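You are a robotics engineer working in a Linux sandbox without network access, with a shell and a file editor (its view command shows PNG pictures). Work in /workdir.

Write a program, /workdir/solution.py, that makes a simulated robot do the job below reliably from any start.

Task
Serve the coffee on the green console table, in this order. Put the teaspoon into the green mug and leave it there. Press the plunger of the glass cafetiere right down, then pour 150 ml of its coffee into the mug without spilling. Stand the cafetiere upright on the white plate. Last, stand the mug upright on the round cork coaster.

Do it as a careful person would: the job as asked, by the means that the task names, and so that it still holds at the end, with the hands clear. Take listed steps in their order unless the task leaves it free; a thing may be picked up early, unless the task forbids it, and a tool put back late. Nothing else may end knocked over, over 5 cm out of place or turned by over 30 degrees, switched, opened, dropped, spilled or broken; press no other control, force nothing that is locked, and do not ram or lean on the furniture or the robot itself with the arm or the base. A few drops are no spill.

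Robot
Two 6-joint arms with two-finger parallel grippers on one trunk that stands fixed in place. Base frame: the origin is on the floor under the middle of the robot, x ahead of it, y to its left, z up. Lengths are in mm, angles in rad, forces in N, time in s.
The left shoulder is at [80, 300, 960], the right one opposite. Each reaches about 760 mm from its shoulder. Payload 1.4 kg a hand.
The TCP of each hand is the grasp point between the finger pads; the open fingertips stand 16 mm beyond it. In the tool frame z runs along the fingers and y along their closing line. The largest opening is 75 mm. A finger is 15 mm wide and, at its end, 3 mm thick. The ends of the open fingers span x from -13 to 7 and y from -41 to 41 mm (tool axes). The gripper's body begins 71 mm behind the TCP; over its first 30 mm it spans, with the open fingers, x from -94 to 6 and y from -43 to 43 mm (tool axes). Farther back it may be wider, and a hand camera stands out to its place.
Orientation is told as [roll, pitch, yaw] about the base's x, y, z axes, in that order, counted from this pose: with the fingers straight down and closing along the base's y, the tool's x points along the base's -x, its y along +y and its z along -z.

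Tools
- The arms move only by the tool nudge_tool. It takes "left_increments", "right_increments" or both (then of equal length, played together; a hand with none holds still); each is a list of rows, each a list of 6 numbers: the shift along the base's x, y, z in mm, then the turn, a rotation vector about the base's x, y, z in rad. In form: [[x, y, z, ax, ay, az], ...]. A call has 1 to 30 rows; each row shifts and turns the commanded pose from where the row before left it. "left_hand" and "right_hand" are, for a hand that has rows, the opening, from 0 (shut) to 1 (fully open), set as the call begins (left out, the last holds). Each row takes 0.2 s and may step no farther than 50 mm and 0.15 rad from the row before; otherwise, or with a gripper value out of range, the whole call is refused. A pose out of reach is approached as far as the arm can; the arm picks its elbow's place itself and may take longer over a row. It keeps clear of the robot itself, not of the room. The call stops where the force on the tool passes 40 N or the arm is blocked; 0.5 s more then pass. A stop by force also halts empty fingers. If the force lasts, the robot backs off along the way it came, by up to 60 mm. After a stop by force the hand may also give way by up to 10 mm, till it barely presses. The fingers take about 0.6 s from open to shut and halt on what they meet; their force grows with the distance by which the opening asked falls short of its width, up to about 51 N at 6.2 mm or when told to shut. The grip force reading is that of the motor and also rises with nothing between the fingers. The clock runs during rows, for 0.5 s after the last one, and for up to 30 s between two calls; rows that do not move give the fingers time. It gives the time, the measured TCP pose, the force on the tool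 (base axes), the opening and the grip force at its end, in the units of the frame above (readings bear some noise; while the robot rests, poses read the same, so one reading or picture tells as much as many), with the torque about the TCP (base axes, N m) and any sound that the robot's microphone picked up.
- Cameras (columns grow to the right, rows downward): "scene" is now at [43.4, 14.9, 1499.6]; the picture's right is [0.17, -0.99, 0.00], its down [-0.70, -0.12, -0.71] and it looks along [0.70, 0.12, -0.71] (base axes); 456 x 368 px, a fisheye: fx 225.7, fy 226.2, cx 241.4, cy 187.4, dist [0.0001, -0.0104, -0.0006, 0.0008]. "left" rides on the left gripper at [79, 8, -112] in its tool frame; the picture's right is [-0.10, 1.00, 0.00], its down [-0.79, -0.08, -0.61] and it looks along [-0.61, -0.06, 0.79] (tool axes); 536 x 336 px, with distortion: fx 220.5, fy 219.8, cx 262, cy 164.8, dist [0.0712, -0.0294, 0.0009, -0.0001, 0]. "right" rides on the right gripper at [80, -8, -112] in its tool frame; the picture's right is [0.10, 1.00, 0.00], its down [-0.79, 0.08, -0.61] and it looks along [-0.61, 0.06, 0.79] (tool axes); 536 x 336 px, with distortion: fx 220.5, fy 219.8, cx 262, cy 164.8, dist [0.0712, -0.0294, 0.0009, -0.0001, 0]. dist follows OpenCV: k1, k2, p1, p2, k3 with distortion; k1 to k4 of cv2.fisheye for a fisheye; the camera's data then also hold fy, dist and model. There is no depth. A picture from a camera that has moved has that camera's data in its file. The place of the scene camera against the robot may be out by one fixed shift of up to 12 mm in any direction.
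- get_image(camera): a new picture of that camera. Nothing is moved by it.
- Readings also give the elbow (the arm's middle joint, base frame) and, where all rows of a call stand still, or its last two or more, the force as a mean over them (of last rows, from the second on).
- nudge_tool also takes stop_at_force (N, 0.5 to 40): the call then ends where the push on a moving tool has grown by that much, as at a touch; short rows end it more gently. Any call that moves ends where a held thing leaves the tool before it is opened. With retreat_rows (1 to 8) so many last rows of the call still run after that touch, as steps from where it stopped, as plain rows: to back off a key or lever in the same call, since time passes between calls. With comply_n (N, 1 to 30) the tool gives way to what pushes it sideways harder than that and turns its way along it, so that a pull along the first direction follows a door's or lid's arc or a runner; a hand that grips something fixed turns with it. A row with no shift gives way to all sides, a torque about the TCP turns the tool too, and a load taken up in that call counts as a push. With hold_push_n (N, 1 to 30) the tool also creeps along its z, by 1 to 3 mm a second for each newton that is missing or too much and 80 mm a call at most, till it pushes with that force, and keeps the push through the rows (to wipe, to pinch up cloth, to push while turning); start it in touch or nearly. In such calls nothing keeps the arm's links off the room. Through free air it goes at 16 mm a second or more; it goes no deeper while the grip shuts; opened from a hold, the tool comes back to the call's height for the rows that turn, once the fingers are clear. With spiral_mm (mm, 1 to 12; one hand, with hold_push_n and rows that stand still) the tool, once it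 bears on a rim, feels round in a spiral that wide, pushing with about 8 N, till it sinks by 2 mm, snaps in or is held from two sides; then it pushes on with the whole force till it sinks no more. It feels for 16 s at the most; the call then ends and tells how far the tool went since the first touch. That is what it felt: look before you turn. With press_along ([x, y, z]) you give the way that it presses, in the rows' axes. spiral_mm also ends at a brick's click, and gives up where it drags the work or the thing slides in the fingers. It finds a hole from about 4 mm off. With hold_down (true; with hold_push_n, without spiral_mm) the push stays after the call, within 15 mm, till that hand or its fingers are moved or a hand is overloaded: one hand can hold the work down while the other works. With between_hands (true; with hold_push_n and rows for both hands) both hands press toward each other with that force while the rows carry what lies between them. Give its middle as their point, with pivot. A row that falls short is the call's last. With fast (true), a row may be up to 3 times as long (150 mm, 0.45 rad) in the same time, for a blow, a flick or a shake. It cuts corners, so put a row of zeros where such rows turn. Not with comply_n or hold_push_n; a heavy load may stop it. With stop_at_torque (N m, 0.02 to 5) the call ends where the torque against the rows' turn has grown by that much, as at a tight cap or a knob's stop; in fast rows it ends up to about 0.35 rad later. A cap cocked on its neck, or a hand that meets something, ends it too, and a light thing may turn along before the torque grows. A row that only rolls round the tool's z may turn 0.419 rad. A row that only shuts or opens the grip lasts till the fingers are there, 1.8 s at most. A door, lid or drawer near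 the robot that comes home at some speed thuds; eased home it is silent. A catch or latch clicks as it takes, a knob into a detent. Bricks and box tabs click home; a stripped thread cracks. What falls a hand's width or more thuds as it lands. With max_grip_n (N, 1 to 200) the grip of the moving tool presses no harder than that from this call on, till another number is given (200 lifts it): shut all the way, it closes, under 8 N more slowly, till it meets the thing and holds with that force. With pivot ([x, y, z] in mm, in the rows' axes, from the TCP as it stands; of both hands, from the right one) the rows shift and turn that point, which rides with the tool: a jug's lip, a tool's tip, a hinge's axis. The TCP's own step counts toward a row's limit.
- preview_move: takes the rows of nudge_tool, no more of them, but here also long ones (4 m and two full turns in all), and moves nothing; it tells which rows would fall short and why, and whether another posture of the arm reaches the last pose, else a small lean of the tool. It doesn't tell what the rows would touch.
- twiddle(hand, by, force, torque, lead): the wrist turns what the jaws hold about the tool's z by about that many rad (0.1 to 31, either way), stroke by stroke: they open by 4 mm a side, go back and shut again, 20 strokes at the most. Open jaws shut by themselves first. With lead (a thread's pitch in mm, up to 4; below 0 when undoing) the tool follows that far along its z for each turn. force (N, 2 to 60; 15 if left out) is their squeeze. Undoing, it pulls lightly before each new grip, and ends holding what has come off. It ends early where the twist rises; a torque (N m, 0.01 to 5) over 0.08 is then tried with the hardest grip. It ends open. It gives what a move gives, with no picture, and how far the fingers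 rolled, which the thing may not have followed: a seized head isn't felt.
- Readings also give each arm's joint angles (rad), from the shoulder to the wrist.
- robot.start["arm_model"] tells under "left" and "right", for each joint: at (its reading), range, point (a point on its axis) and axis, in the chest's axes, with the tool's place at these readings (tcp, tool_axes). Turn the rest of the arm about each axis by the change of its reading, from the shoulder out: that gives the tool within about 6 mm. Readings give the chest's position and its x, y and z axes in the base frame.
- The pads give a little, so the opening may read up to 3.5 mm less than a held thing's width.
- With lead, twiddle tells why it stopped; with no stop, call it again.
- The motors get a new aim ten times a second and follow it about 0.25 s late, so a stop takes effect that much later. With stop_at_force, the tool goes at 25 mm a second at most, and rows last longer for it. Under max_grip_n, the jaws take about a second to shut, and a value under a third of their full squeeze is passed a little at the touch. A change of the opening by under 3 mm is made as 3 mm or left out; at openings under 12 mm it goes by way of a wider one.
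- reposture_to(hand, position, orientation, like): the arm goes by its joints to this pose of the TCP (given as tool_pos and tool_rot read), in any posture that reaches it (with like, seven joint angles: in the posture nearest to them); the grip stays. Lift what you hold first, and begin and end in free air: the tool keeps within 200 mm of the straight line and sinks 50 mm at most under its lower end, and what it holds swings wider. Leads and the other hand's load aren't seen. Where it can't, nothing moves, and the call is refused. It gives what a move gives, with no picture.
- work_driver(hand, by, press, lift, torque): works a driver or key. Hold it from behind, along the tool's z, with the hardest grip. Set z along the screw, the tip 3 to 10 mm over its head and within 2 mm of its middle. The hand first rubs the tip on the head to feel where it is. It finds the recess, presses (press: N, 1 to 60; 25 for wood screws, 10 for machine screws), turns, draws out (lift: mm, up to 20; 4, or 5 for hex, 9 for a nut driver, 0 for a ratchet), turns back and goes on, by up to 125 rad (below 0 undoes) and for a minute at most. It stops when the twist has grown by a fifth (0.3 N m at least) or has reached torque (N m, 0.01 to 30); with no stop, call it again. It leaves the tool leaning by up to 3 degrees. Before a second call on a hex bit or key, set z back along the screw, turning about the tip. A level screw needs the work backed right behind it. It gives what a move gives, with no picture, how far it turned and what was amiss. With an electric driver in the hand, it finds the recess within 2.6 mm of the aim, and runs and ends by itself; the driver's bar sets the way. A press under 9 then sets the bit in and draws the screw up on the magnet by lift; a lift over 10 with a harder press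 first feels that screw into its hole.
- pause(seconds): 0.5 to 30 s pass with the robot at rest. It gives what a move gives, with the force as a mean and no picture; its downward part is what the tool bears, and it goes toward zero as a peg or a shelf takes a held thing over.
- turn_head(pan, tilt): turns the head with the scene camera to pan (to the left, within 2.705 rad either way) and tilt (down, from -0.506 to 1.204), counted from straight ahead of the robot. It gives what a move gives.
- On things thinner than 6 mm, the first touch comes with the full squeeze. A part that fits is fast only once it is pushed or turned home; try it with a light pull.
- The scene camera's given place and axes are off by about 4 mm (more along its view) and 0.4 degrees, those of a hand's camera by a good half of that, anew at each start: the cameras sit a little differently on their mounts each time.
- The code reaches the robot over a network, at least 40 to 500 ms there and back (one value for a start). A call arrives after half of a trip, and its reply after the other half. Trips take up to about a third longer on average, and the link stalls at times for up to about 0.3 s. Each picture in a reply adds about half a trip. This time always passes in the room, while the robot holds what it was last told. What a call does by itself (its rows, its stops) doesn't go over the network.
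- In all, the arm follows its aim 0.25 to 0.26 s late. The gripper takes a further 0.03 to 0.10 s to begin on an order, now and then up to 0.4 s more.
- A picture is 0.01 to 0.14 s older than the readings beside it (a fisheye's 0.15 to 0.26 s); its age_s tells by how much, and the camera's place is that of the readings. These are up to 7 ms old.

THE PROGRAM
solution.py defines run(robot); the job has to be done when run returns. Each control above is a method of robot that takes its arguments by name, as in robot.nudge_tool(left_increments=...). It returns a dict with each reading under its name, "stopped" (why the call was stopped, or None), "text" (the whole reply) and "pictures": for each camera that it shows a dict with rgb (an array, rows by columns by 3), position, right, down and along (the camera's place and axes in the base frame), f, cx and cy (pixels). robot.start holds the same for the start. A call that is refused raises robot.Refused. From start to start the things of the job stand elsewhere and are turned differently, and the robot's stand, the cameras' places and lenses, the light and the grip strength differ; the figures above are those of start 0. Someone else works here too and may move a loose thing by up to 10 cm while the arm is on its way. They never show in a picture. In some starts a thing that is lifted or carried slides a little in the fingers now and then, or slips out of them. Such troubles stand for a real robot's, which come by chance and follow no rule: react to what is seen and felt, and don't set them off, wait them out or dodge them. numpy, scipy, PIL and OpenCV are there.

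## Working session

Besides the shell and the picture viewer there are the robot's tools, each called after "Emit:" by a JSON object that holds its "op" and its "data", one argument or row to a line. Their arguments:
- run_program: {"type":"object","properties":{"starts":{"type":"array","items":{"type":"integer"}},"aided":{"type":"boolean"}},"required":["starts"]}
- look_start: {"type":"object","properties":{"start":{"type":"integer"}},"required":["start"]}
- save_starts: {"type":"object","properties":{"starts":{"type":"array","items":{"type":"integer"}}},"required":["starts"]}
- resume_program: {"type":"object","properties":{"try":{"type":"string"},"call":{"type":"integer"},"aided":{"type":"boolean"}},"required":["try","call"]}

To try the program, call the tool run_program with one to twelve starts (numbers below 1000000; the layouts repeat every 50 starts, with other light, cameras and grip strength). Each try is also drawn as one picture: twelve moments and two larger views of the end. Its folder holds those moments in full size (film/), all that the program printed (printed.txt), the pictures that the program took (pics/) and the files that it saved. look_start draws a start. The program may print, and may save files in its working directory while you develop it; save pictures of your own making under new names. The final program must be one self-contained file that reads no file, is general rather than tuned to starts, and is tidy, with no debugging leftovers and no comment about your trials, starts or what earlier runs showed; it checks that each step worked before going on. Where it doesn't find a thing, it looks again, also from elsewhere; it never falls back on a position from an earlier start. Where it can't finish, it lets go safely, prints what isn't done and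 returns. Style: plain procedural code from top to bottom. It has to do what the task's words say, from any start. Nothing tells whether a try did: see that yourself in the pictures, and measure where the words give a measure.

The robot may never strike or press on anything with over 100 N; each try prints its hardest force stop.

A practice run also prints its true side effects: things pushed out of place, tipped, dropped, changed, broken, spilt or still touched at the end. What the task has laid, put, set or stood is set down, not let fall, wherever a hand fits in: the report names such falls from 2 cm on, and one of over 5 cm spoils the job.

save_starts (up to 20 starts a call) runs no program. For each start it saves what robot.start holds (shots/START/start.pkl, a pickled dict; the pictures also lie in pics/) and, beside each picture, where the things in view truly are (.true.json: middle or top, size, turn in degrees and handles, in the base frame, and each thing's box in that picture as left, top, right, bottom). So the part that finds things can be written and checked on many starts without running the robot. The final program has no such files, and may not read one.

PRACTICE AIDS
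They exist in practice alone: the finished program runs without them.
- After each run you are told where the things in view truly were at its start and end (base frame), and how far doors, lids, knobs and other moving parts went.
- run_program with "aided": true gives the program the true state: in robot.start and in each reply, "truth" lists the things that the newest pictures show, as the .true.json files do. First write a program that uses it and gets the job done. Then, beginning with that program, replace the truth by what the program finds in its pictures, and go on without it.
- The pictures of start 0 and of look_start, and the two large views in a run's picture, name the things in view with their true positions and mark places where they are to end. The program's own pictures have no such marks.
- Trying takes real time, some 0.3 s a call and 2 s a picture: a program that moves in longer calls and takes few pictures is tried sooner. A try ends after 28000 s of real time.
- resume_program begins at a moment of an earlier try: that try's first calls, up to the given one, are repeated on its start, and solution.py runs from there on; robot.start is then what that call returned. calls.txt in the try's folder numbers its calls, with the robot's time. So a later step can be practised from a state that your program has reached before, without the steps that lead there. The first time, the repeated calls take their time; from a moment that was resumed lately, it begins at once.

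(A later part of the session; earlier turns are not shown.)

```bash
cd /workdir; cat src/p3.py src/p4.py
```

```text
# ---------------------------------------------------------------- moving
# The joints are soft and read with an offset, so each command is the wanted pose plus leads for the offsets, the
# friction, the load, and a trim that is learnt from where the arm comes to rest.

NO_BALLS = np.zeros((0, 4))


def true_pose(s, hand):
    return tool_pose(hand, true_joints(s, hand))


def finger_gap(s, hand):
    return s.reading[hand + "_finger_gap"]


def follow(s, hand, poses, weights=None, **options):
    """Lead the tool through poses, bearing the given weight at each. Gives the reason if the arm was stopped."""
    arm, rows, anchor = s.arm[hand], [], true_joints(s, hand)
    for pose, weight in zip(poses, [arm.weight] * len(poses) if weights is None else weights):
        q = joints_for(hand, pose)
        moves = np.abs(q - anchor) > 0.12 * DEG
        arm.way, anchor = np.where(moves, np.sign(q - anchor), arm.way), np.where(moves, q, anchor)
        lead = sag(hand, q, weight, arm.centre)
        q = q - s.x[SLOT[hand]] + arm.trim + lead + (FRICTION + LOAD_FRICTION * np.abs(lead)) * arm.way
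        for command in line(arm.command, tool_pose(hand, np.clip(q, JOINT_LOW - LEEWAY, JOINT_HIGH + LEEWAY)), 49, 0.149):
            rows.append(np.r_[command[0] - arm.command[0], turn_between(arm.command[1], command[1])].tolist())
            arm.command = command
        arm.goal, arm.weight = pose, weight
    for first in range(0, len(rows), 30):
        s.reading = s.robot.nudge_tool(**{hand + "_increments": rows[first:first + 30]}, **options)
        if s.reading["stopped"]:
            arm.command, arm.goal = read_pose(s.reading, hand), true_pose(s, hand)
            arm.trim, arm.way = np.zeros(6), np.zeros(6)
            return s.reading["stopped"]
    return None


def slide(s, hand, goal, step=20.0, turn=0.1, **options):
    """Move the tool straight to a pose."""
    return follow(s, hand, line(s.arm[hand].goal, goal, step, turn), **options)


def pose_error(s, hand):
    """How far the tool is from its goal: mm, with a degree counting as two."""
    now, goal = true_pose(s, hand), s.arm[hand].goal
    return max(length(now[0] - goal[0]), 2 * length(turn_between(now[1], goal[1])) / DEG)


def learn_trim(s, hand):
    """Learn from where the tool has come to rest, free of contact: first its load's weight, then the trim."""
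    arm, q = s.arm[hand], true_joints(s, hand)
    miss = joints_for(hand, arm.goal) - q
    miss -= np.where(miss * arm.way < 0, np.clip(miss, -FRICTION, FRICTION), 0)     # turning back mends this much
    if arm.weight > 0:
        per_newton = sag(hand, q, 1.0, arm.centre) * np.sqrt(STIFFNESS)
        extra = np.clip(0.8 * per_newton @ (miss * np.sqrt(STIFFNESS)) / (per_newton @ per_newton), -1.5, 1.5)
        arm.weight, miss = arm.weight + extra, miss - sag(hand, q, extra, arm.centre)
    arm.trim = arm.trim + 0.7 * np.clip(miss, -0.05, 0.05)


def settle(s, hand, tolerance=2.5, tries=3):
    """Trim the command until the tool, free of contact, rests at its goal."""
    arm = s.arm[hand]
    for _ in range(tries):
        if pose_error(s, hand) < tolerance:
            break
        learn_trim(s, hand)
        follow(s, hand, [arm.goal])


def set_fingers(s, hand, gap):
    """Open the fingers to a gap in mm, or shut them with 0, and give the gap that they reach."""
    s.reading = s.robot.nudge_tool(**{hand + "_increments": [[0.0] * 6] * 3, hand + "_hand": gap / 75.0})
    return finger_gap(s, hand)


def cylinders(name, spot, knob=KNOB_UP):
    """Upright cylinders (x, y, radius, top, bottom) that cover a thing standing at a spot (x, y, yaw)."""
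    parts = {"mug": [(0, 43, 100, 0), (55, 10, 92, 22), (74, 10, 88, 30)], "plate": [(0, 100, 20, 0)],
             "pot": [(0, 52, 192, 0), (0, 58, 20, 0), (0, 13, knob + 12, 0), (62, 9, 144, 24), (78, 9, 144, 30),
                     (93, 9, 142, 34)], "coaster": [(0, 50, 6, 0)], "spoon": []}[name]
    return [(*(spot[:2] + out * toward(spot[2])[:2]), radius, TABLE + top, TABLE + bottom)
            for out, radius, top, bottom in parts]


def obstacles(s, ignore=(), spots=None):
    """Cylinders for the robot's trunk and the things; some of these may be taken to stand at other spots."""
    found = [(0.0, 0.0, 110.0, 1600.0, 0.0)]
    for name in sorted(s.known - set(ignore) - {s.held}):
        spot = (spots or {}).get(name, s.x[SLOT[name]])
        found += cylinders(name, spot, s.knob)
        if name == "mug" and s.lean is not None:
            found.append((*(spot[:2] + 40 * toward(spot[2] + s.lean)[:2]), 20.0, TABLE + 140, TABLE + 90))
    return np.array(found)


def room_beside(name, spot, lift, solids):
    """The least gap between a thing, lifted so far at a spot, and the solids that it does not pass over."""
    own = np.array(cylinders(name, spot))[:, None]
    gaps = length(own[..., :2] - solids[:, :2]) - own[..., 2] - solids[:, 2]
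    return np.min(np.where(own[..., 4] + lift > solids[:, 3] + 3, 500, gaps))


def room_around(balls, solids):
    """The least distance from balls to upright cylinders."""
    sideways = length(balls[:, None, :2] - solids[:, :2]) - solids[:, 2]
    above = balls[:, None, 2] - solids[:, 3]
    distance = np.hypot(np.maximum(sideways, 0), np.maximum(above, 0)) + np.minimum(np.maximum(sideways, above), 0)
    return np.min(distance - balls[:, 3:])


def room_between(a, b):
    return np.min(length(a[:, None, :3] - b[:, :3]) - a[:, 3:] - b[:, 3])


def other_hand(hand):
    return "right" if hand == "left" else "left"


def balls_now(s, hand):
    return arm_balls(hand, true_joints(s, hand), finger_gap(s, hand))


def clearance(hand, q, solids, other, gap, carried=NO_BALLS):
    """The least room between an arm, with what it carries, and the table, the solids and the other arm."""
    tcp, tool = tool_pose(hand, q)
    balls = np.vstack([arm_balls(hand, q, gap), np.c_[tcp + carried[:, :3] @ tool.T, carried[:, 3]]])
    over_table = balls[(balls[:, 0] + balls[:, 3] > 300) & (balls[:, 3] > 10)]      # the fingertips may touch it
    return min(room_around(balls, solids), room_between(balls, other),
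               np.min(over_table[:, 2] - over_table[:, 3] - TABLE, initial=500))


def travel(s, hand, goal, gap=None):
    """Go to a pose through free air, by way of raised and drawn-in poses where the direct way is not clear."""
    solids, other, carried = obstacles(s), balls_now(s, other_hand(hand)), s.arm[hand].balls
    width, s.arm[hand].trim = max(finger_gap(s, hand), gap or 0), np.zeros(6)

    def stopovers(pose):
        inward = unit((shoulder(hand) - pose[0]) * [1, 1, 0])
        found = [joints_for(hand, shifted(pose, back * inward + rise * UP))
                 for back, rise in ((0, 0), (0, 60), (60, 30), (50, 130), (130, 60), (130, 180), (220, 120))]
        return found[:1] + [q for q in found[1:] if joint_margin(q) > 0]

    def between(a, b):
        change = np.abs(b - a)
        n = int(max(1, np.ceil(max(change[:3].sum() / 0.09, change[3:].sum() / 0.14))))
        return [a + (b - a) * t for t in np.arange(1, n + 1) / n]

    starts, ends = stopovers(true_pose(s, hand)), stopovers(goal)
    at_ends = [clearance(hand, q[0], solids, other, width, carried) for q in (starts, ends)]
    best = (-np.inf, [])
    for a, b in sorted(product(range(len(starts)), range(len(ends))), key=sum):
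        way = between(starts[0], starts[a]) * (a > 0) + between(starts[a], ends[b]) + between(ends[b], ends[0]) * (b > 0)
        steps = np.arange(1, len(way) + 1)
        wanted = np.minimum(45, np.minimum(at_ends[0] - 4 + 6 * steps, at_ends[1] - 4 + 6 * (len(way) - steps)))
        spare = min(clearance(hand, q, solids, other, width, carried) - room for q, room in zip(way, wanted))
        if spare > best[0]:
            best = (spare, way)
        if spare > -3:
            break
    opening = {} if gap is None else {hand + "_hand": gap / 75.0}
    return follow(s, hand, [tool_pose(hand, q) for q in best[1]], **opening)


def rest_pose(hand):
    """Out of the scene camera's way, with the hand's camera facing the table."""
    return np.array([310.0, 410.0 * SIDE[hand], 1100.0]), aim(-25 * DEG * SIDE[hand], 38 * DEG)


def peering_pose(hand):
    """Another place from which the hand's camera sees the table."""
    return np.array([320.0, 270.0 * SIDE[hand], 1170.0]), aim(-12 * DEG * SIDE[hand], 40 * DEG)


RESTING_ARM = {hand: arm_balls(hand, joints_for(hand, rest_pose(hand)), 0) for hand in SIDE}


# ---------------------------------------------------------------- looking

PLATE_FLOOR = 6.0


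def take(s, camera):
    return make_view(s, camera, s.robot.get_image(camera=camera)["pictures"][camera])


def standing(s):
    return sorted(s.known - {s.held})


def floor_at(s, spot):
    """The height of what a thing would stand on at a spot."""
    return TABLE + sum(top for name, radius, top in (("plate", 60, PLATE_FLOOR), ("coaster", 40, 6.0))
                       if name in s.known and length(spot[:2] - s.x[SLOT[name]][:2]) < radius)


def frame_at(s, spot, lift=0.0):
    return np.r_[spot[:2], floor_at(s, spot) + lift], spin(UP * spot[2])


def thing_pose(s, name):
    return place(s, name), spin(UP * yaw(s, name))


def locate(s, views, name):
    """Search the whole table for a thing."""
    s.known.discard(name)
    spot = search(s, views, name, (540, 0), (220, 540))
    if support(s, views, name, spot) > ENOUGH_SUPPORT[name]:
        s.x[SLOT[name]], s.base[name] = spot, floor_at(s, spot) if name in BODY else TABLE
        s.known.add(name)
        forget(s, name)


def has_gone(s, views, name, share):
    """Whether these views show a thing's place, but only this share of the contrast that it had there before."""
    found = np.hstack([contrasts(s, view, name, outline(s, name), s.x[None, SLOT[name]]) for view in views])[0]
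    before = np.hstack([s.seen[view.name, name] for view in views])
    shown = np.isfinite(found + before)
    return before[shown].sum() > 0.2 * np.nansum(s.seen["scene", name]) and found[shown].sum() < share * before[shown].sum()


def at_rest(s, hand):
    return length(true_pose(s, hand)[0] - rest_pose(hand)[0]) < 40


def rest(s, hand):
    if not at_rest(s, hand):
        travel(s, hand, rest_pose(hand), gap=0)


def survey(s):
    """With both hands out of the way, find the things that have been handled, have gone or are not known yet."""
    wanted = [name for name in THINGS if name != "spoon" or (s.lean is None and s.held != "spoon")]
    for pan in (0.0, 0.25, -0.25):
        for hand in SIDE:
            if pan > 0:
                travel(s, hand, peering_pose(hand))
            else:
                rest(s, hand)
        if pan != s.pan:
            s.reading, s.pan = s.robot.turn_head(pan=pan, tilt=0.8), pan
        s.views = views = [take(s, camera) for camera in ("scene", "left", "right")]
        s.known -= s.handled
        s.known -= {name for name in s.known if pan == 0 and has_gone(s, views, name, 0.7)}
        s.handled, lost = set(), [name for name in wanted if name not in s.known]
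        for name in lost:
            if name in ("mug", "plate", "coaster"):     # plain to see, so they can first set the cameras right
                locate(s, views[:1], name)
        for view in views:
            refine(s, view, standing(s))
        for name in lost:
            if name in ("mug", "pot", "spoon") or name not in s.known:
                locate(s, views, name)
        for view in views:
            refine(s, view, standing(s))
        for view, name in product(views, s.known):
            s.seen[view.name, name] = contrasts(s, view, name, outline(s, name), s.x[None, SLOT[name]])[0]
        if s.known.issuperset(wanted):
            break
    for hand in SIDE:
        rest(s, hand)
    return s.known.issuperset(wanted)


def undisturbed(s):
    """Whether the cameras that have not moved since the survey still show the things where they were."""
    views = [take(s, camera) for camera in ["scene"] + [hand for hand in SIDE if at_rest(s, hand)]]
    return not any(has_gone(s, views, name, 0.4) for name in standing(s))


def measure(s, view, name):
    """Set the estimate by a close picture of a thing. False if that does not show it where it was."""
    before = s.x, s.cov
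    refine(s, view, standing(s))
    if support(s, [view], name, s.x[SLOT[name]]) > ENOUGH_SUPPORT[name]:
        return True
    s.x, s.cov = before
    s.handled.add(name)
    return False


def bare_table(s, middle, radius):
    """Whether the last survey showed bare wood round a place, as far as the things let it be seen."""
    camera = camera_pose(s.views[0], s.x)
    points = np.r_[middle[:2], TABLE] + np.vstack([r * radius * toward(np.arange(12) * np.pi / 6) for r in (0.5, 1.0)])
    wood = sample(s.views[0], WOOD, project(s.views[0], camera, points))
    return np.mean(np.nan_to_num(wood) + hidden_by_others(s, None, points, camera[0]) > 0.5) > 0.85


def ease(hand, poses, solids, gap, room=15.0, load=(0.0, UP), other=None):
    """1 if the arm takes all these poses with joint range and room to spare, falling to 0 where either runs out."""
    joints = [joints_for(hand, pose) for pose in poses]
    spare = min(joint_margin(q) for q in joints) / 0.2
    if spare > 0 and load[0]:
        spare = min(spare, 0.5 + min(joint_margin(q + sag(hand, q, *load)) for q in joints) / 0.1)
    if spare <= 0:
        return spare
    other = RESTING_ARM[other_hand(hand)] if other is None else other
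    return min(1.0, spare, min(clearance(hand, q, solids, other, gap) for q in joints) / room)


def close_in(s, hand, name, grip, standoffs, gap):
    """Come up to a grip (in the thing's frame), measuring the thing from each standoff (a shift of that grip)."""
    for i, shift in enumerate(standoffs):
        pose = compose(thing_pose(s, name), shifted(grip, shift))
        stopped = slide(s, hand, pose, 15) if i else travel(s, hand, pose, gap)
        if stopped or not undisturbed(s) or not measure(s, take(s, hand), name):
            return False
    return True


def let_go(s, hand, gap, retreat):
    """Open the fingers and draw the hand back by a shift in the tool's axes."""
    arm = s.arm[hand]
    s.handled |= {s.held} - {None}
    s.held, arm.balls = None, NO_BALLS
    follow(s, hand, [arm.goal], [0.0])
    set_fingers(s, hand, gap)
    slide(s, hand, shifted(arm.goal, arm.goal[1] @ retreat), 15)


# ---------------------------------------------------------------- the spoon

SPOON_GAP = 26.0
SPOON_TIP = np.array([22.0, 0.0, 9.0])
SPOON_RETREAT = np.array([-15.0, 0.0, -70.0])


def spoon_grips(either_way):
    """(awkwardness, grip) for pinching the stem; for the mug, the bowl has to be on the camera's side."""
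    for flip, slant, lean in product((0, 1) if either_way else (0,), range(-40, 41, 10), range(-24, 25, 6)):
        axes = spin(EX * lean * DEG) @ spin(EY * slant * DEG) @ spin(EX * np.pi) @ spin(UP * np.pi * flip)
        pinch = (-86 + 0.8 * abs(lean)) * EX + 5 * abs(np.sin(slant * DEG)) * UP        # the stem arches up to the bowl
        yield (slant / 45) ** 2 + (lean / 16) ** 2, (pinch - axes @ [1, 0, 16], axes)


def spoon_standoff(grip):
    return 30 * grip[1][:, 0] - 35 * grip[1][:, 2] + 15 * UP


def spoon_picks(s, either_way):
    """The (cost, hand, grip) that can take the spoon, the handiest first."""
    solids, frame, found = obstacles(s), thing_pose(s, "spoon"), []
    for hand, (awkwardness, grip) in product(SIDE, spoon_grips(either_way)):
        poses = [compose(frame, shifted(grip, shift)) for shift in (0 * UP, spoon_standoff(grip))]
        spare = ease(hand, poses, solids, SPOON_GAP)
        if spare > 0.15:
            found.append((awkwardness + 1 - spare, hand, grip))
    return sorted(found, key=lambda pick: pick[0])


def spoon_dip(s, hand, grip):
    """(cost, pose, lean): the tool pose that holds the spoon in the mug, bowl down and leaning away from the robot."""
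    mug, (tip, axis) = place(s, "mug"), (grip[1].T @ (SPOON_TIP - grip[0]), grip[1][0])
    solids, rim, best = obstacles(s, ["mug"]), np.array(cylinders("mug", s.x[SLOT["mug"]])), (np.inf, None, None)
    natural = bearing(mug - shoulder(hand))
    for heading, pitch, roll in product(range(-45, 46, 15), range(-8, 57, 8), range(-30, 31, 10)):
        axes = aim(natural + heading * DEG, pitch * DEG, roll * DEG)
        tilt, lean = np.arccos(-(axes @ axis)[2]), bearing(-axes @ axis)
        cost = (lean / (50 * DEG)) ** 2 + (tilt / DEG - 18) ** 2 / 60 + (heading / 70) ** 2
        if not 10 * DEG < tilt < 24 * DEG or cost > best[0]:
            continue
        tcp, balls = mug - 10 * toward(lean) + 12 * UP - axes @ tip, hand_balls(SPOON_GAP)
        lift = max(0, 3 - room_around(np.c_[tcp + balls[:, :3] @ axes.T, balls[:, 3]], rim))
        pose = (tcp + lift * UP, axes)
        spare = ease(hand, [pose, shifted(pose, 115 * UP)], solids, SPOON_GAP)
        cost += (lift / 8) ** 2 + 2 * (1 - spare)
        if spare > 0.15 and lift < 12 and cost < best[0]:
            best = (cost, pose, lean)
    return best


def better_spoon_spot(s, hand, grip):
    """A spot where this grip can lay the spoon down, and where the left hand could take it best for the mug."""
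    solids, now, best = obstacles(s), s.x[SLOT["spoon"]], (np.inf, None)
    upright_grip = min(spoon_grips(False), key=lambda entry: entry[0])[1]
    for x, y in product(range(380, 560, 25), range(-100, 330, 35)):
        for angle in np.arange(-180, 180, 20) * DEG:
            frame = (np.array([x, y, TABLE]), spin(UP * angle))
            outlook = min(0.2, joint_margin(joints_for("left", compose(frame, shifted(upright_grip, 40 * UP)))))
            cost = length(frame[0][:2] - now[:2]) / 300 + abs(wrap(angle - now[2])) / 4 - 8 * outlook
            if cost > best[0]:
                continue
            along = frame[0] + np.outer([10, -30, -70, -110], frame[1][:, 0])
            poses = [compose(frame, shifted(grip, shift)) for shift in (0 * UP, spoon_standoff(grip))]
            if (ease(hand, poses, solids, SPOON_GAP) > 0.15 and room_around(np.c_[along, [45] * 4], solids) > 0
                    and all(bare_table(s, point, 25) for point in along)):
                best = (cost, frame)
    return best[1]


def holds_spoon(s, hand):
    if finger_gap(s, hand) > 0.5:
        return True
    let_go(s, hand, SPOON_GAP, SPOON_RETREAT)
    return False


def pick_spoon(s, hand, grip):
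    """Pinch the stem with the fingertips on the table and lift it a little."""
    if not close_in(s, hand, "spoon", grip, [spoon_standoff(grip)], SPOON_GAP):
        return False
    pose = compose(thing_pose(s, "spoon"), grip)
    slide(s, hand, shifted(pose, 16 * UP), 15)
    settle(s, hand)
    slide(s, hand, shifted(pose, -10 * UP), 5)
    set_fingers(s, hand, 0)
    slide(s, hand, shifted(pose, 25 * UP), 10)
    s.known.discard("spoon")
    along = np.outer([-110, -50, -25, 0], EX) + 7 * UP
    s.held, s.arm[hand].balls = "spoon", np.c_[(along - grip[0]) @ grip[1], [8, 10, 10, 22]]
    return holds_spoon(s, hand)


def lay_spoon(s, hand, grip, frame):
    pose = compose(frame, grip)
    travel(s, hand, shifted(pose, 30 * UP))
    slide(s, hand, shifted(pose, -3 * UP), 8)
    let_go(s, hand, SPOON_GAP, -50 * UP)


def relay_spoon(s):
    """Lay the spoon down again where it is easier to take."""
    for _, hand, grip in spoon_picks(s, True)[:4]:
        frame = better_spoon_spot(s, hand, grip)
        if frame is not None:
            if pick_spoon(s, hand, grip):
                lay_spoon(s, hand, grip, frame)
            return


def dip_spoon(s, hand, grip):
    """Stand the spoon that the hand holds in the mug. False if the mug is not where it was."""
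    _, pose, lean = spoon_dip(s, hand, grip)
    if pose is None:
        return False
    travel(s, hand, shifted(pose, 115 * UP))
    if not undisturbed(s):
        return False
    if holds_spoon(s, hand):
        slide(s, hand, pose, 12)
        settle(s, hand, 4)
        s.lean = lean - yaw(s, "mug")
        let_go(s, hand, SPOON_GAP, SPOON_RETREAT)
    return True


def spoon_into_mug(s):
    """One attempt at standing the spoon in the mug, or at laying it so that the next attempt can."""
    plans = [(cost + spoon_dip(s, hand, grip)[0], hand, grip) for cost, hand, grip in spoon_picks(s, False)[:8]]
    cost, hand, grip = min(plans, key=lambda plan: plan[0], default=(np.inf, None, None))
    if cost == np.inf:
        relay_spoon(s)
        return False
    origin = thing_pose(s, "spoon")
    if not pick_spoon(s, hand, grip):
        return False
    if not (dip_spoon(s, hand, grip) or survey(s) and dip_spoon(s, hand, grip)):
        lay_spoon(s, hand, grip, origin)
    s.handled.discard("spoon")
    rest(s, hand)
    travel(s, "left", peeping_pose(s), 0)
    take(s, "left")
    return s.lean is not None
```

```bash
cd /workdir; cat src/p5.py src/p9.py
```

```text
# ---------------------------------------------------------------- the plunger

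KNOB_GAP = 52.0
KNOB_RETREAT = np.array([0.0, 0.0, -70.0])
POT_GAP = 41.0
POT_GRIP = (np.array([95.0, 11.0, 72.0]), aim(90 * DEG, 18 * DEG))      # from the side, one finger inside the handle
POT_STANDOFFS = [np.array([0.0, -95.0, 20.0]), np.array([0.0, -45.0, 4.0])]
POT_LOAD = (8.7, (np.array([3.0, 0.0, 75.0]) - POT_GRIP[0]) @ POT_GRIP[1])


def knob_pose(s, height, heading, pitch):
    """The tool on the knob. Fingers that point upward to reach it come level as it sinks toward the lid."""
    return place(s, "pot") + (height + 2) * UP, aim(heading, max(pitch, (2 - 0.2 * (height - KNOB_DOWN)) * DEG))


def knob_ease(s, hand, heading, pitch, pot_yaw):
    """How easily the hand comes up to the knob this way and takes it down, with the cafetiere turned so."""
    middle = place(s, "pot")[:2]
    solids = np.vstack([obstacles(s, ["pot"]), cylinders("pot", np.r_[middle, pot_yaw])[3:], [*middle, 50, TABLE + 182, 0]])
    poses = [knob_pose(s, height, heading, pitch) for height in np.unique(np.linspace(s.knob, KNOB_DOWN, 3))]
    return ease(hand, poses + [shifted(poses[0], poses[0][1] @ KNOB_RETREAT)], solids, KNOB_GAP)


def knob_ways(s):
    """For each hand and pitch, a run of headings from which it might take the knob."""
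    for hand, pitch in product(SIDE, np.array([16, 8, 24, 0, -10, -22]) * DEG):
        if pitch >= 0 or s.knob > KNOB_DOWN:
            yield hand, pitch, bearing(place(s, "pot") - shoulder(hand)) + np.arange(-70, 71, 10) * DEG


def knob_height(s, views):
    heights = np.arange(KNOB_DOWN - 4, KNOB_UP + 5, 2.0)
    return heights[np.argmax([scores(s, views, "pot", knob_outline(h), s.x[None, SLOT["pot"]])[0] for h in heights])]


def take_knob(s, hand, heading, pitch):
    grip = compose(inverse(thing_pose(s, "pot")), knob_pose(s, s.knob, heading, pitch))
    if not close_in(s, hand, "pot", grip, [grip[1] @ KNOB_RETREAT], KNOB_GAP):
        return False
    slide(s, hand, knob_pose(s, s.knob, heading, pitch), 15)
    settle(s, hand)
    if 17 < set_fingers(s, hand, 0) < 30:
        return True
    s.handled.add("pot")
    let_go(s, hand, KNOB_GAP, KNOB_RETREAT)
    return False


def push_home(s, hand, heading, pitch):
    """Take the knob down, pushing harder step by step till it sinks no more. Gives how far it went."""
    arm, top = s.arm[hand], true_pose(s, hand)[0][2]
    poses = [knob_pose(s, height, heading, pitch) for height in np.linspace(s.knob, KNOB_DOWN, 21)[1:]]
    arm.centre, bottom = np.zeros(3), poses[-1]
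    follow(s, hand, poses, -np.minimum(np.arange(len(poses)) + 1.0, 3.0))
    for push in np.arange(5.0, 24.0, 2.0):
        height = true_pose(s, hand)[0][2]
        stopped = follow(s, hand, [bottom] * 5, [0.5 - push] + [-push] * 4)
        now = true_pose(s, hand)[0][2]
        if stopped or (height - now < 1.5 and now < bottom[0][2] + 8):
            break
    sunk = top - true_pose(s, hand)[0][2]
    follow(s, hand, [bottom] * 2, [arm.weight / 2, 0.0])
    return sunk


def press_plunger(s):
    """One attempt at pressing the plunger right down."""
    plans = [(knob_ease(s, hand, heading, pitch, yaw(s, "pot")) - 0.2 * abs(heading - headings.mean()), hand, heading, pitch)
             for hand, pitch, headings in knob_ways(s) for heading in headings]
    _, hand, heading, pitch = max(plans, key=lambda plan: plan[0])
    if not take_knob(s, hand, heading, pitch):
        return False
    s.knob = max(KNOB_DOWN, s.knob - push_home(s, hand, heading, pitch))
    let_go(s, hand, KNOB_GAP, KNOB_RETREAT)
    s.knob = knob_height(s, [take(s, hand)])
    if s.knob < KNOB_DOWN + 6:
        s.knob = KNOB_DOWN
    s.handled.add("pot")
    return s.knob == KNOB_DOWN


def pot_grip_ease(s, pot_yaw, spots=None):
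    """How easily the right hand could take the cafetiere by its handle and lift it, were it turned so."""
    frame, solids = (place(s, "pot"), spin(UP * pot_yaw)), obstacles(s, ["pot"], spots)
    poses = [compose(frame, shifted(POT_GRIP, shift)) for shift in POT_STANDOFFS + [0 * UP]]
    spare = min(ease("right", poses, solids, POT_GAP, 10), ease("right", [shifted(poses[-1], 25 * UP)], solids, 12, 10, POT_LOAD))
    return min(spare, room_beside("pot", np.r_[frame[0][:2], pot_yaw], 0, solids) / 10)


def best_twist(s, spots=None):
    """(cost, angle): by how much the cafetiere should be turned on the spot so that its handle can be taken."""
    now, middle, solids, best = yaw(s, "pot"), place(s, "pot"), obstacles(s, ["pot"], spots), (np.inf, 0.0)
    spare = pot_grip_ease(s, now, spots)
    if spare > 0.5 and abs(wrap(now + 95 * DEG)) < 55 * DEG:
        return 1 - spare, 0.0
    for goal, sense in product(np.arange(-140, -49, 10) * DEG, (1, -1)):
        angle, spare = sense * ((sense * (goal - now)) % (2 * np.pi)), pot_grip_ease(s, goal, spots)
        cost = 0.5 + abs(angle) / 4 + 2 * (1 - spare) + (goal + 95 * DEG) ** 2
        if spare > 0.1 and cost < best[0]:
            swept = now + np.linspace(0, angle, 2 + int(abs(angle) / 0.2))[1:]
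            room = min(room_beside("pot", np.r_[middle[:2], a], 0, solids) for a in swept)
            if room > 8:
                best = min(best, (cost + (middle[0] > 620 and np.cos(swept).max() > 0.9), angle))
    return best


def twist_pot(s, angle):
    """Turn the cafetiere on the spot by its pressed knob, in one stroke toward this angle."""
    best = (-np.inf, None)
    for hand, pitch, headings in knob_ways(s):
        headings = headings[::int(np.sign(angle))]
        for i, first in enumerate(headings[:-1]):
            spare = 1.0
            for heading in headings[i:i + 9]:
                stroke = np.clip(heading - first, -abs(angle), abs(angle))
                spare = min(spare, knob_ease(s, hand, first + stroke, pitch, yaw(s, "pot") + stroke))
                if spare < 0.3:
                    break
                merit = abs(stroke) + 0.4 * spare - 0.1 * abs(first + stroke / 2 - headings.mean())
                if merit > best[0] and stroke:
                    best = (merit, (hand, pitch, first, stroke))
                if abs(stroke) >= abs(angle):
                    break
    if best[1] is None or not take_knob(s, best[1][0], best[1][2], best[1][1]):
        return False
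    hand, pitch, first, stroke = best[1]
    slide(s, hand, knob_pose(s, KNOB_DOWN - 2, first + stroke, pitch), turn=0.07)
    s.x[SLOT["pot"]][2] += stroke
    let_go(s, hand, KNOB_GAP, KNOB_RETREAT)
    s.handled.add("pot")
    return True


# ---------------------------------------------------------------- carrying

MUG_GAP = 36.0
MUG_RETREAT = np.array([-15.0, 0.0, -65.0])
POT_RETREAT = np.array([0.0, -95.0, 12.0]) @ POT_GRIP[1]
HELD_GAP = {"mug": (2.0, 12.0), "pot": (7.0, 17.0)}
DROOP = {"mug": 0.5, "pot": 0.045}      # how far a thing tips in the fingers, in rad per N m


def carrying_grip(name, grip, load):
    """A grip as it is once the thing's weight has tipped it in the fingers."""
    torque = load[0] * np.cross(UP, grip[1] @ load[1]) / 1000
    return grip[0], spin(-DROOP[name] * torque) @ grip[1]


def low_way(s, hand, name, grip, start, end, lift):
    """(room, frames) for the best way to take a held thing from spot to spot, just above the table."""
    solids, other, best = obstacles(s, [name]), balls_now(s, other_hand(hand)), (-np.inf, None)
    end = np.r_[end[:2], start[2] + wrap(end[2] - start[2])]
    aside = np.cross(UP, unit((end - start) * [1, 1, 0]))
    for offset, share in product((0, 40, -40, 90, -90, 150, -150), (0.5, 0.2, 0.8)):
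        via = start + share * (end - start) + offset * aside
        if offset and (via[0] > max(start[0], end[0]) + 20 or not bare_table(s, via, 35)):
            continue
        spots = resample(np.array([start, via, end]) * [1, 1, 150], 13) / [1, 1, 150]
        frames = [(np.r_[spot[:2], TABLE + lift], spin(UP * spot[2])) for spot in spots]
        rooms = np.array([min(room_beside(name, spot, lift - 10, solids),
                              25 * ease(hand, [compose(frame, grip)], solids, 12, 25, other=other))
                          for spot, frame in zip(spots, frames)])
        room = np.min(rooms - np.minimum(20, np.minimum(rooms[0], rooms[-1])))
        if room > best[0]:
            best = (room, frames[1:])
        if room > -2:
            break
    return best[1]


def haul(s, hand, poses, weights=None):
    """Lead a held thing through poses. False if the arm was stopped or the fingers have lost it."""
    stopped = follow(s, hand, poses, weights)
    return not stopped and HELD_GAP[s.held][0] < finger_gap(s, hand) < HELD_GAP[s.held][1]


def lifting(s, hand, name, grip, load, lift):
    """The poses and weights that take up a gripped thing, and its grip after that."""
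    s.held, s.arm[hand].centre, held = name, load[1], carrying_grip(name, grip, load)
    raised = compose((np.r_[place(s, name)[:2], TABLE + lift], thing_pose(s, name)[1]), held)
    poses = [between_poses(s.arm[hand].goal, raised, t) for t in (0.1, 0.25, 0.45, 0.7, 1.0)]
    return poses, [load[0] * share for share in (0.25, 0.5, 0.75, 1.0, 1.0)], held


def hover(s, hand, name, held):
    """Put a held thing's estimate where the hand has it, upright."""
    origin, axes = compose(true_pose(s, hand), inverse(held))
    s.x[SLOT[name]], s.base[name] = np.r_[origin[:2], bearing(axes[:, 0])], origin[2]


def set_down(s, hand, grip, held, spot):
    """Lower a held thing onto a spot and let that take its weight over."""
    arm, frame = s.arm[hand], frame_at(s, spot)
    down, standing_pose = line(arm.goal, compose(frame, held), 7), compose(frame, grip)
    shares = np.array([0.2, 0.4, 0.6, 0.8, 1.0, 1.0])
    poses = down + [between_poses(down[-1], standing_pose, t) for t in shares]
    follow(s, hand, poses, [arm.weight] * len(down) + list(arm.weight * (1 - shares)))
    s.x[SLOT[s.held]], s.base[s.held] = spot, frame[0][2]


def mug_grips(s):
    """(cost, grip) for the pinches on the mug's rim with which the left hand can take it."""
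    frame, solids, found = thing_pose(s, "mug"), obstacles(s, ["mug"]), []
    natural = bearing(frame[0] - shoulder("left")) - yaw(s, "mug")
    for offset, side, pitch in product(np.arange(-60, 61, 15) * DEG, (1, -1), np.array([48, 35, 60, 24]) * DEG):
        where = natural + offset + side * np.pi / 2
        grip = 40.5 * toward(where) + 92 * UP, aim(natural + offset, pitch)
        behind = wrap(np.array([0.0, s.lean]) - where) * side       # the fingers come in from this side
        crowded = np.max(ramp(np.abs(behind - 10 * DEG), 75 * DEG, 45 * DEG))
        poses = [compose(frame, shifted(grip, shift)) for shift in (0 * UP, grip[1] @ MUG_RETREAT)]
        spare = ease("left", poses, solids, MUG_GAP)
        if spare > 0.15 and crowded < 1:
            found.append((2 * crowded + 1 - spare + (offset / 2) ** 2 + abs(pitch - 48 * DEG), grip))
    return sorted(found, key=lambda entry: entry[0])


def mug_load(s, grip):
    return 3.4 + 0.0098 * s.poured, (np.array([3.0, 0.0, 45.0]) - grip[0]) @ grip[1]


def mug_move_ease(s, grip, spot):
    """How easily the left hand could stand the mug at a spot with this grip."""
    frame, solids = frame_at(s, spot), obstacles(s, ["mug", "coaster"])
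    poses = [compose(frame, shifted(grip, shift)) for shift in (0 * UP, grip[1] @ MUG_RETREAT)]
    return min(ease("left", poses, solids, MUG_GAP), room_beside("mug", spot, 0, solids) / 15)


def move_mug(s, grip, spot, target=None):
    """Carry the mug to a spot, or to the middle of a target as that is last seen."""
    if not close_in(s, "left", "mug", grip, [grip[1] @ MUG_RETREAT + 15 * UP], MUG_GAP):
        return
    slide(s, "left", compose(thing_pose(s, "mug"), shifted(grip, -25 * grip[1][:, 2])), 15)
    settle(s, "left", 3.5)
    slide(s, "left", compose(thing_pose(s, "mug"), grip), 9)
    set_fingers(s, "left", 0)
    start = s.x[SLOT["mug"]].copy()
    poses, weights, held = lifting(s, "left", "mug", grip, mug_load(s, grip), 20)
    if haul(s, "left", poses, weights):
        settle(s, "left", 5, 1)
        if haul(s, "left", [compose(frame, held) for frame in low_way(s, "left", "mug", held, start, spot, 20)]):
            settle(s, "left", 3)
            hover(s, "left", "mug", held)
            take(s, "scene"), take(s, "left"), take(s, "right")
            set_down(s, "left", grip, held, spot)
    let_go(s, "left", MUG_GAP, MUG_RETREAT)


def mug_onto_coaster(s):
    """One attempt at standing the mug on the coaster, unless it stands there."""
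    middle = place(s, "coaster")
    if length(middle[:2] - place(s, "mug")[:2]) < 12:
        return True
    plans = []
    for (cost, grip), turn in product(mug_grips(s), np.arange(-90, 91, 15) * DEG):
        spot = np.r_[middle[:2], yaw(s, "mug") + turn]
        plans.append((cost + 4 * (1 - mug_move_ease(s, grip, spot)) + 0.1 * abs(turn), grip, spot))
    if plans:
        move_mug(s, *min(plans, key=lambda plan: plan[0])[1:], "coaster")
    return False


# ---------------------------------------------------------------- the job

def begin(robot):
    """The program's state, with both hands raised from the table."""
    start = robot.start
    s = SimpleNamespace(robot=robot, reading=start, x=np.zeros(len(SPREAD)), cov=np.diag(SPREAD ** 2), known=set(),
                        handled=set(), held=None, seen={}, base=dict.fromkeys(THINGS, TABLE), knob=KNOB_UP, lean=None,
                        poured=0.0, pan=None, views=[], mount={}, arm={})
    for hand in SIDE:
        pose = read_pose(start, hand)
        s.mount[hand] = compose(inverse(pose), camera_as_read(start["pictures"][hand]))
        s.arm[hand] = SimpleNamespace(command=pose, goal=pose, trim=np.zeros(6), way=np.zeros(6), weight=0.0,
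                                      centre=np.zeros(3), balls=NO_BALLS)
    for hand in SIDE:
        x, y, z = s.arm[hand].goal[0]
        slide(s, hand, (np.array([x - 15, y, max(z, TABLE + 108)]), aim(0, 72 * DEG)), 30)
    return s


def run(robot):
    s = begin(robot)
    steps = [(spoon_into_mug, "the teaspoon is not in the mug"), (press_plunger, "the plunger is not pressed down"),
             (pour_coffee, "the 150 ml are not poured"), (pot_onto_plate, "the cafetiere is not on the plate"),
             (mug_onto_coaster, "the mug is not on the coaster")]
    for i, (attempt, _) in enumerate(steps):
        if not any(survey(s) and attempt(s) for _ in range(12)):
            print("Not done: " + "; ".join(undone for _, undone in steps[i:]) + ".")
            break
    for hand in SIDE:
        rest(s, hand)
```

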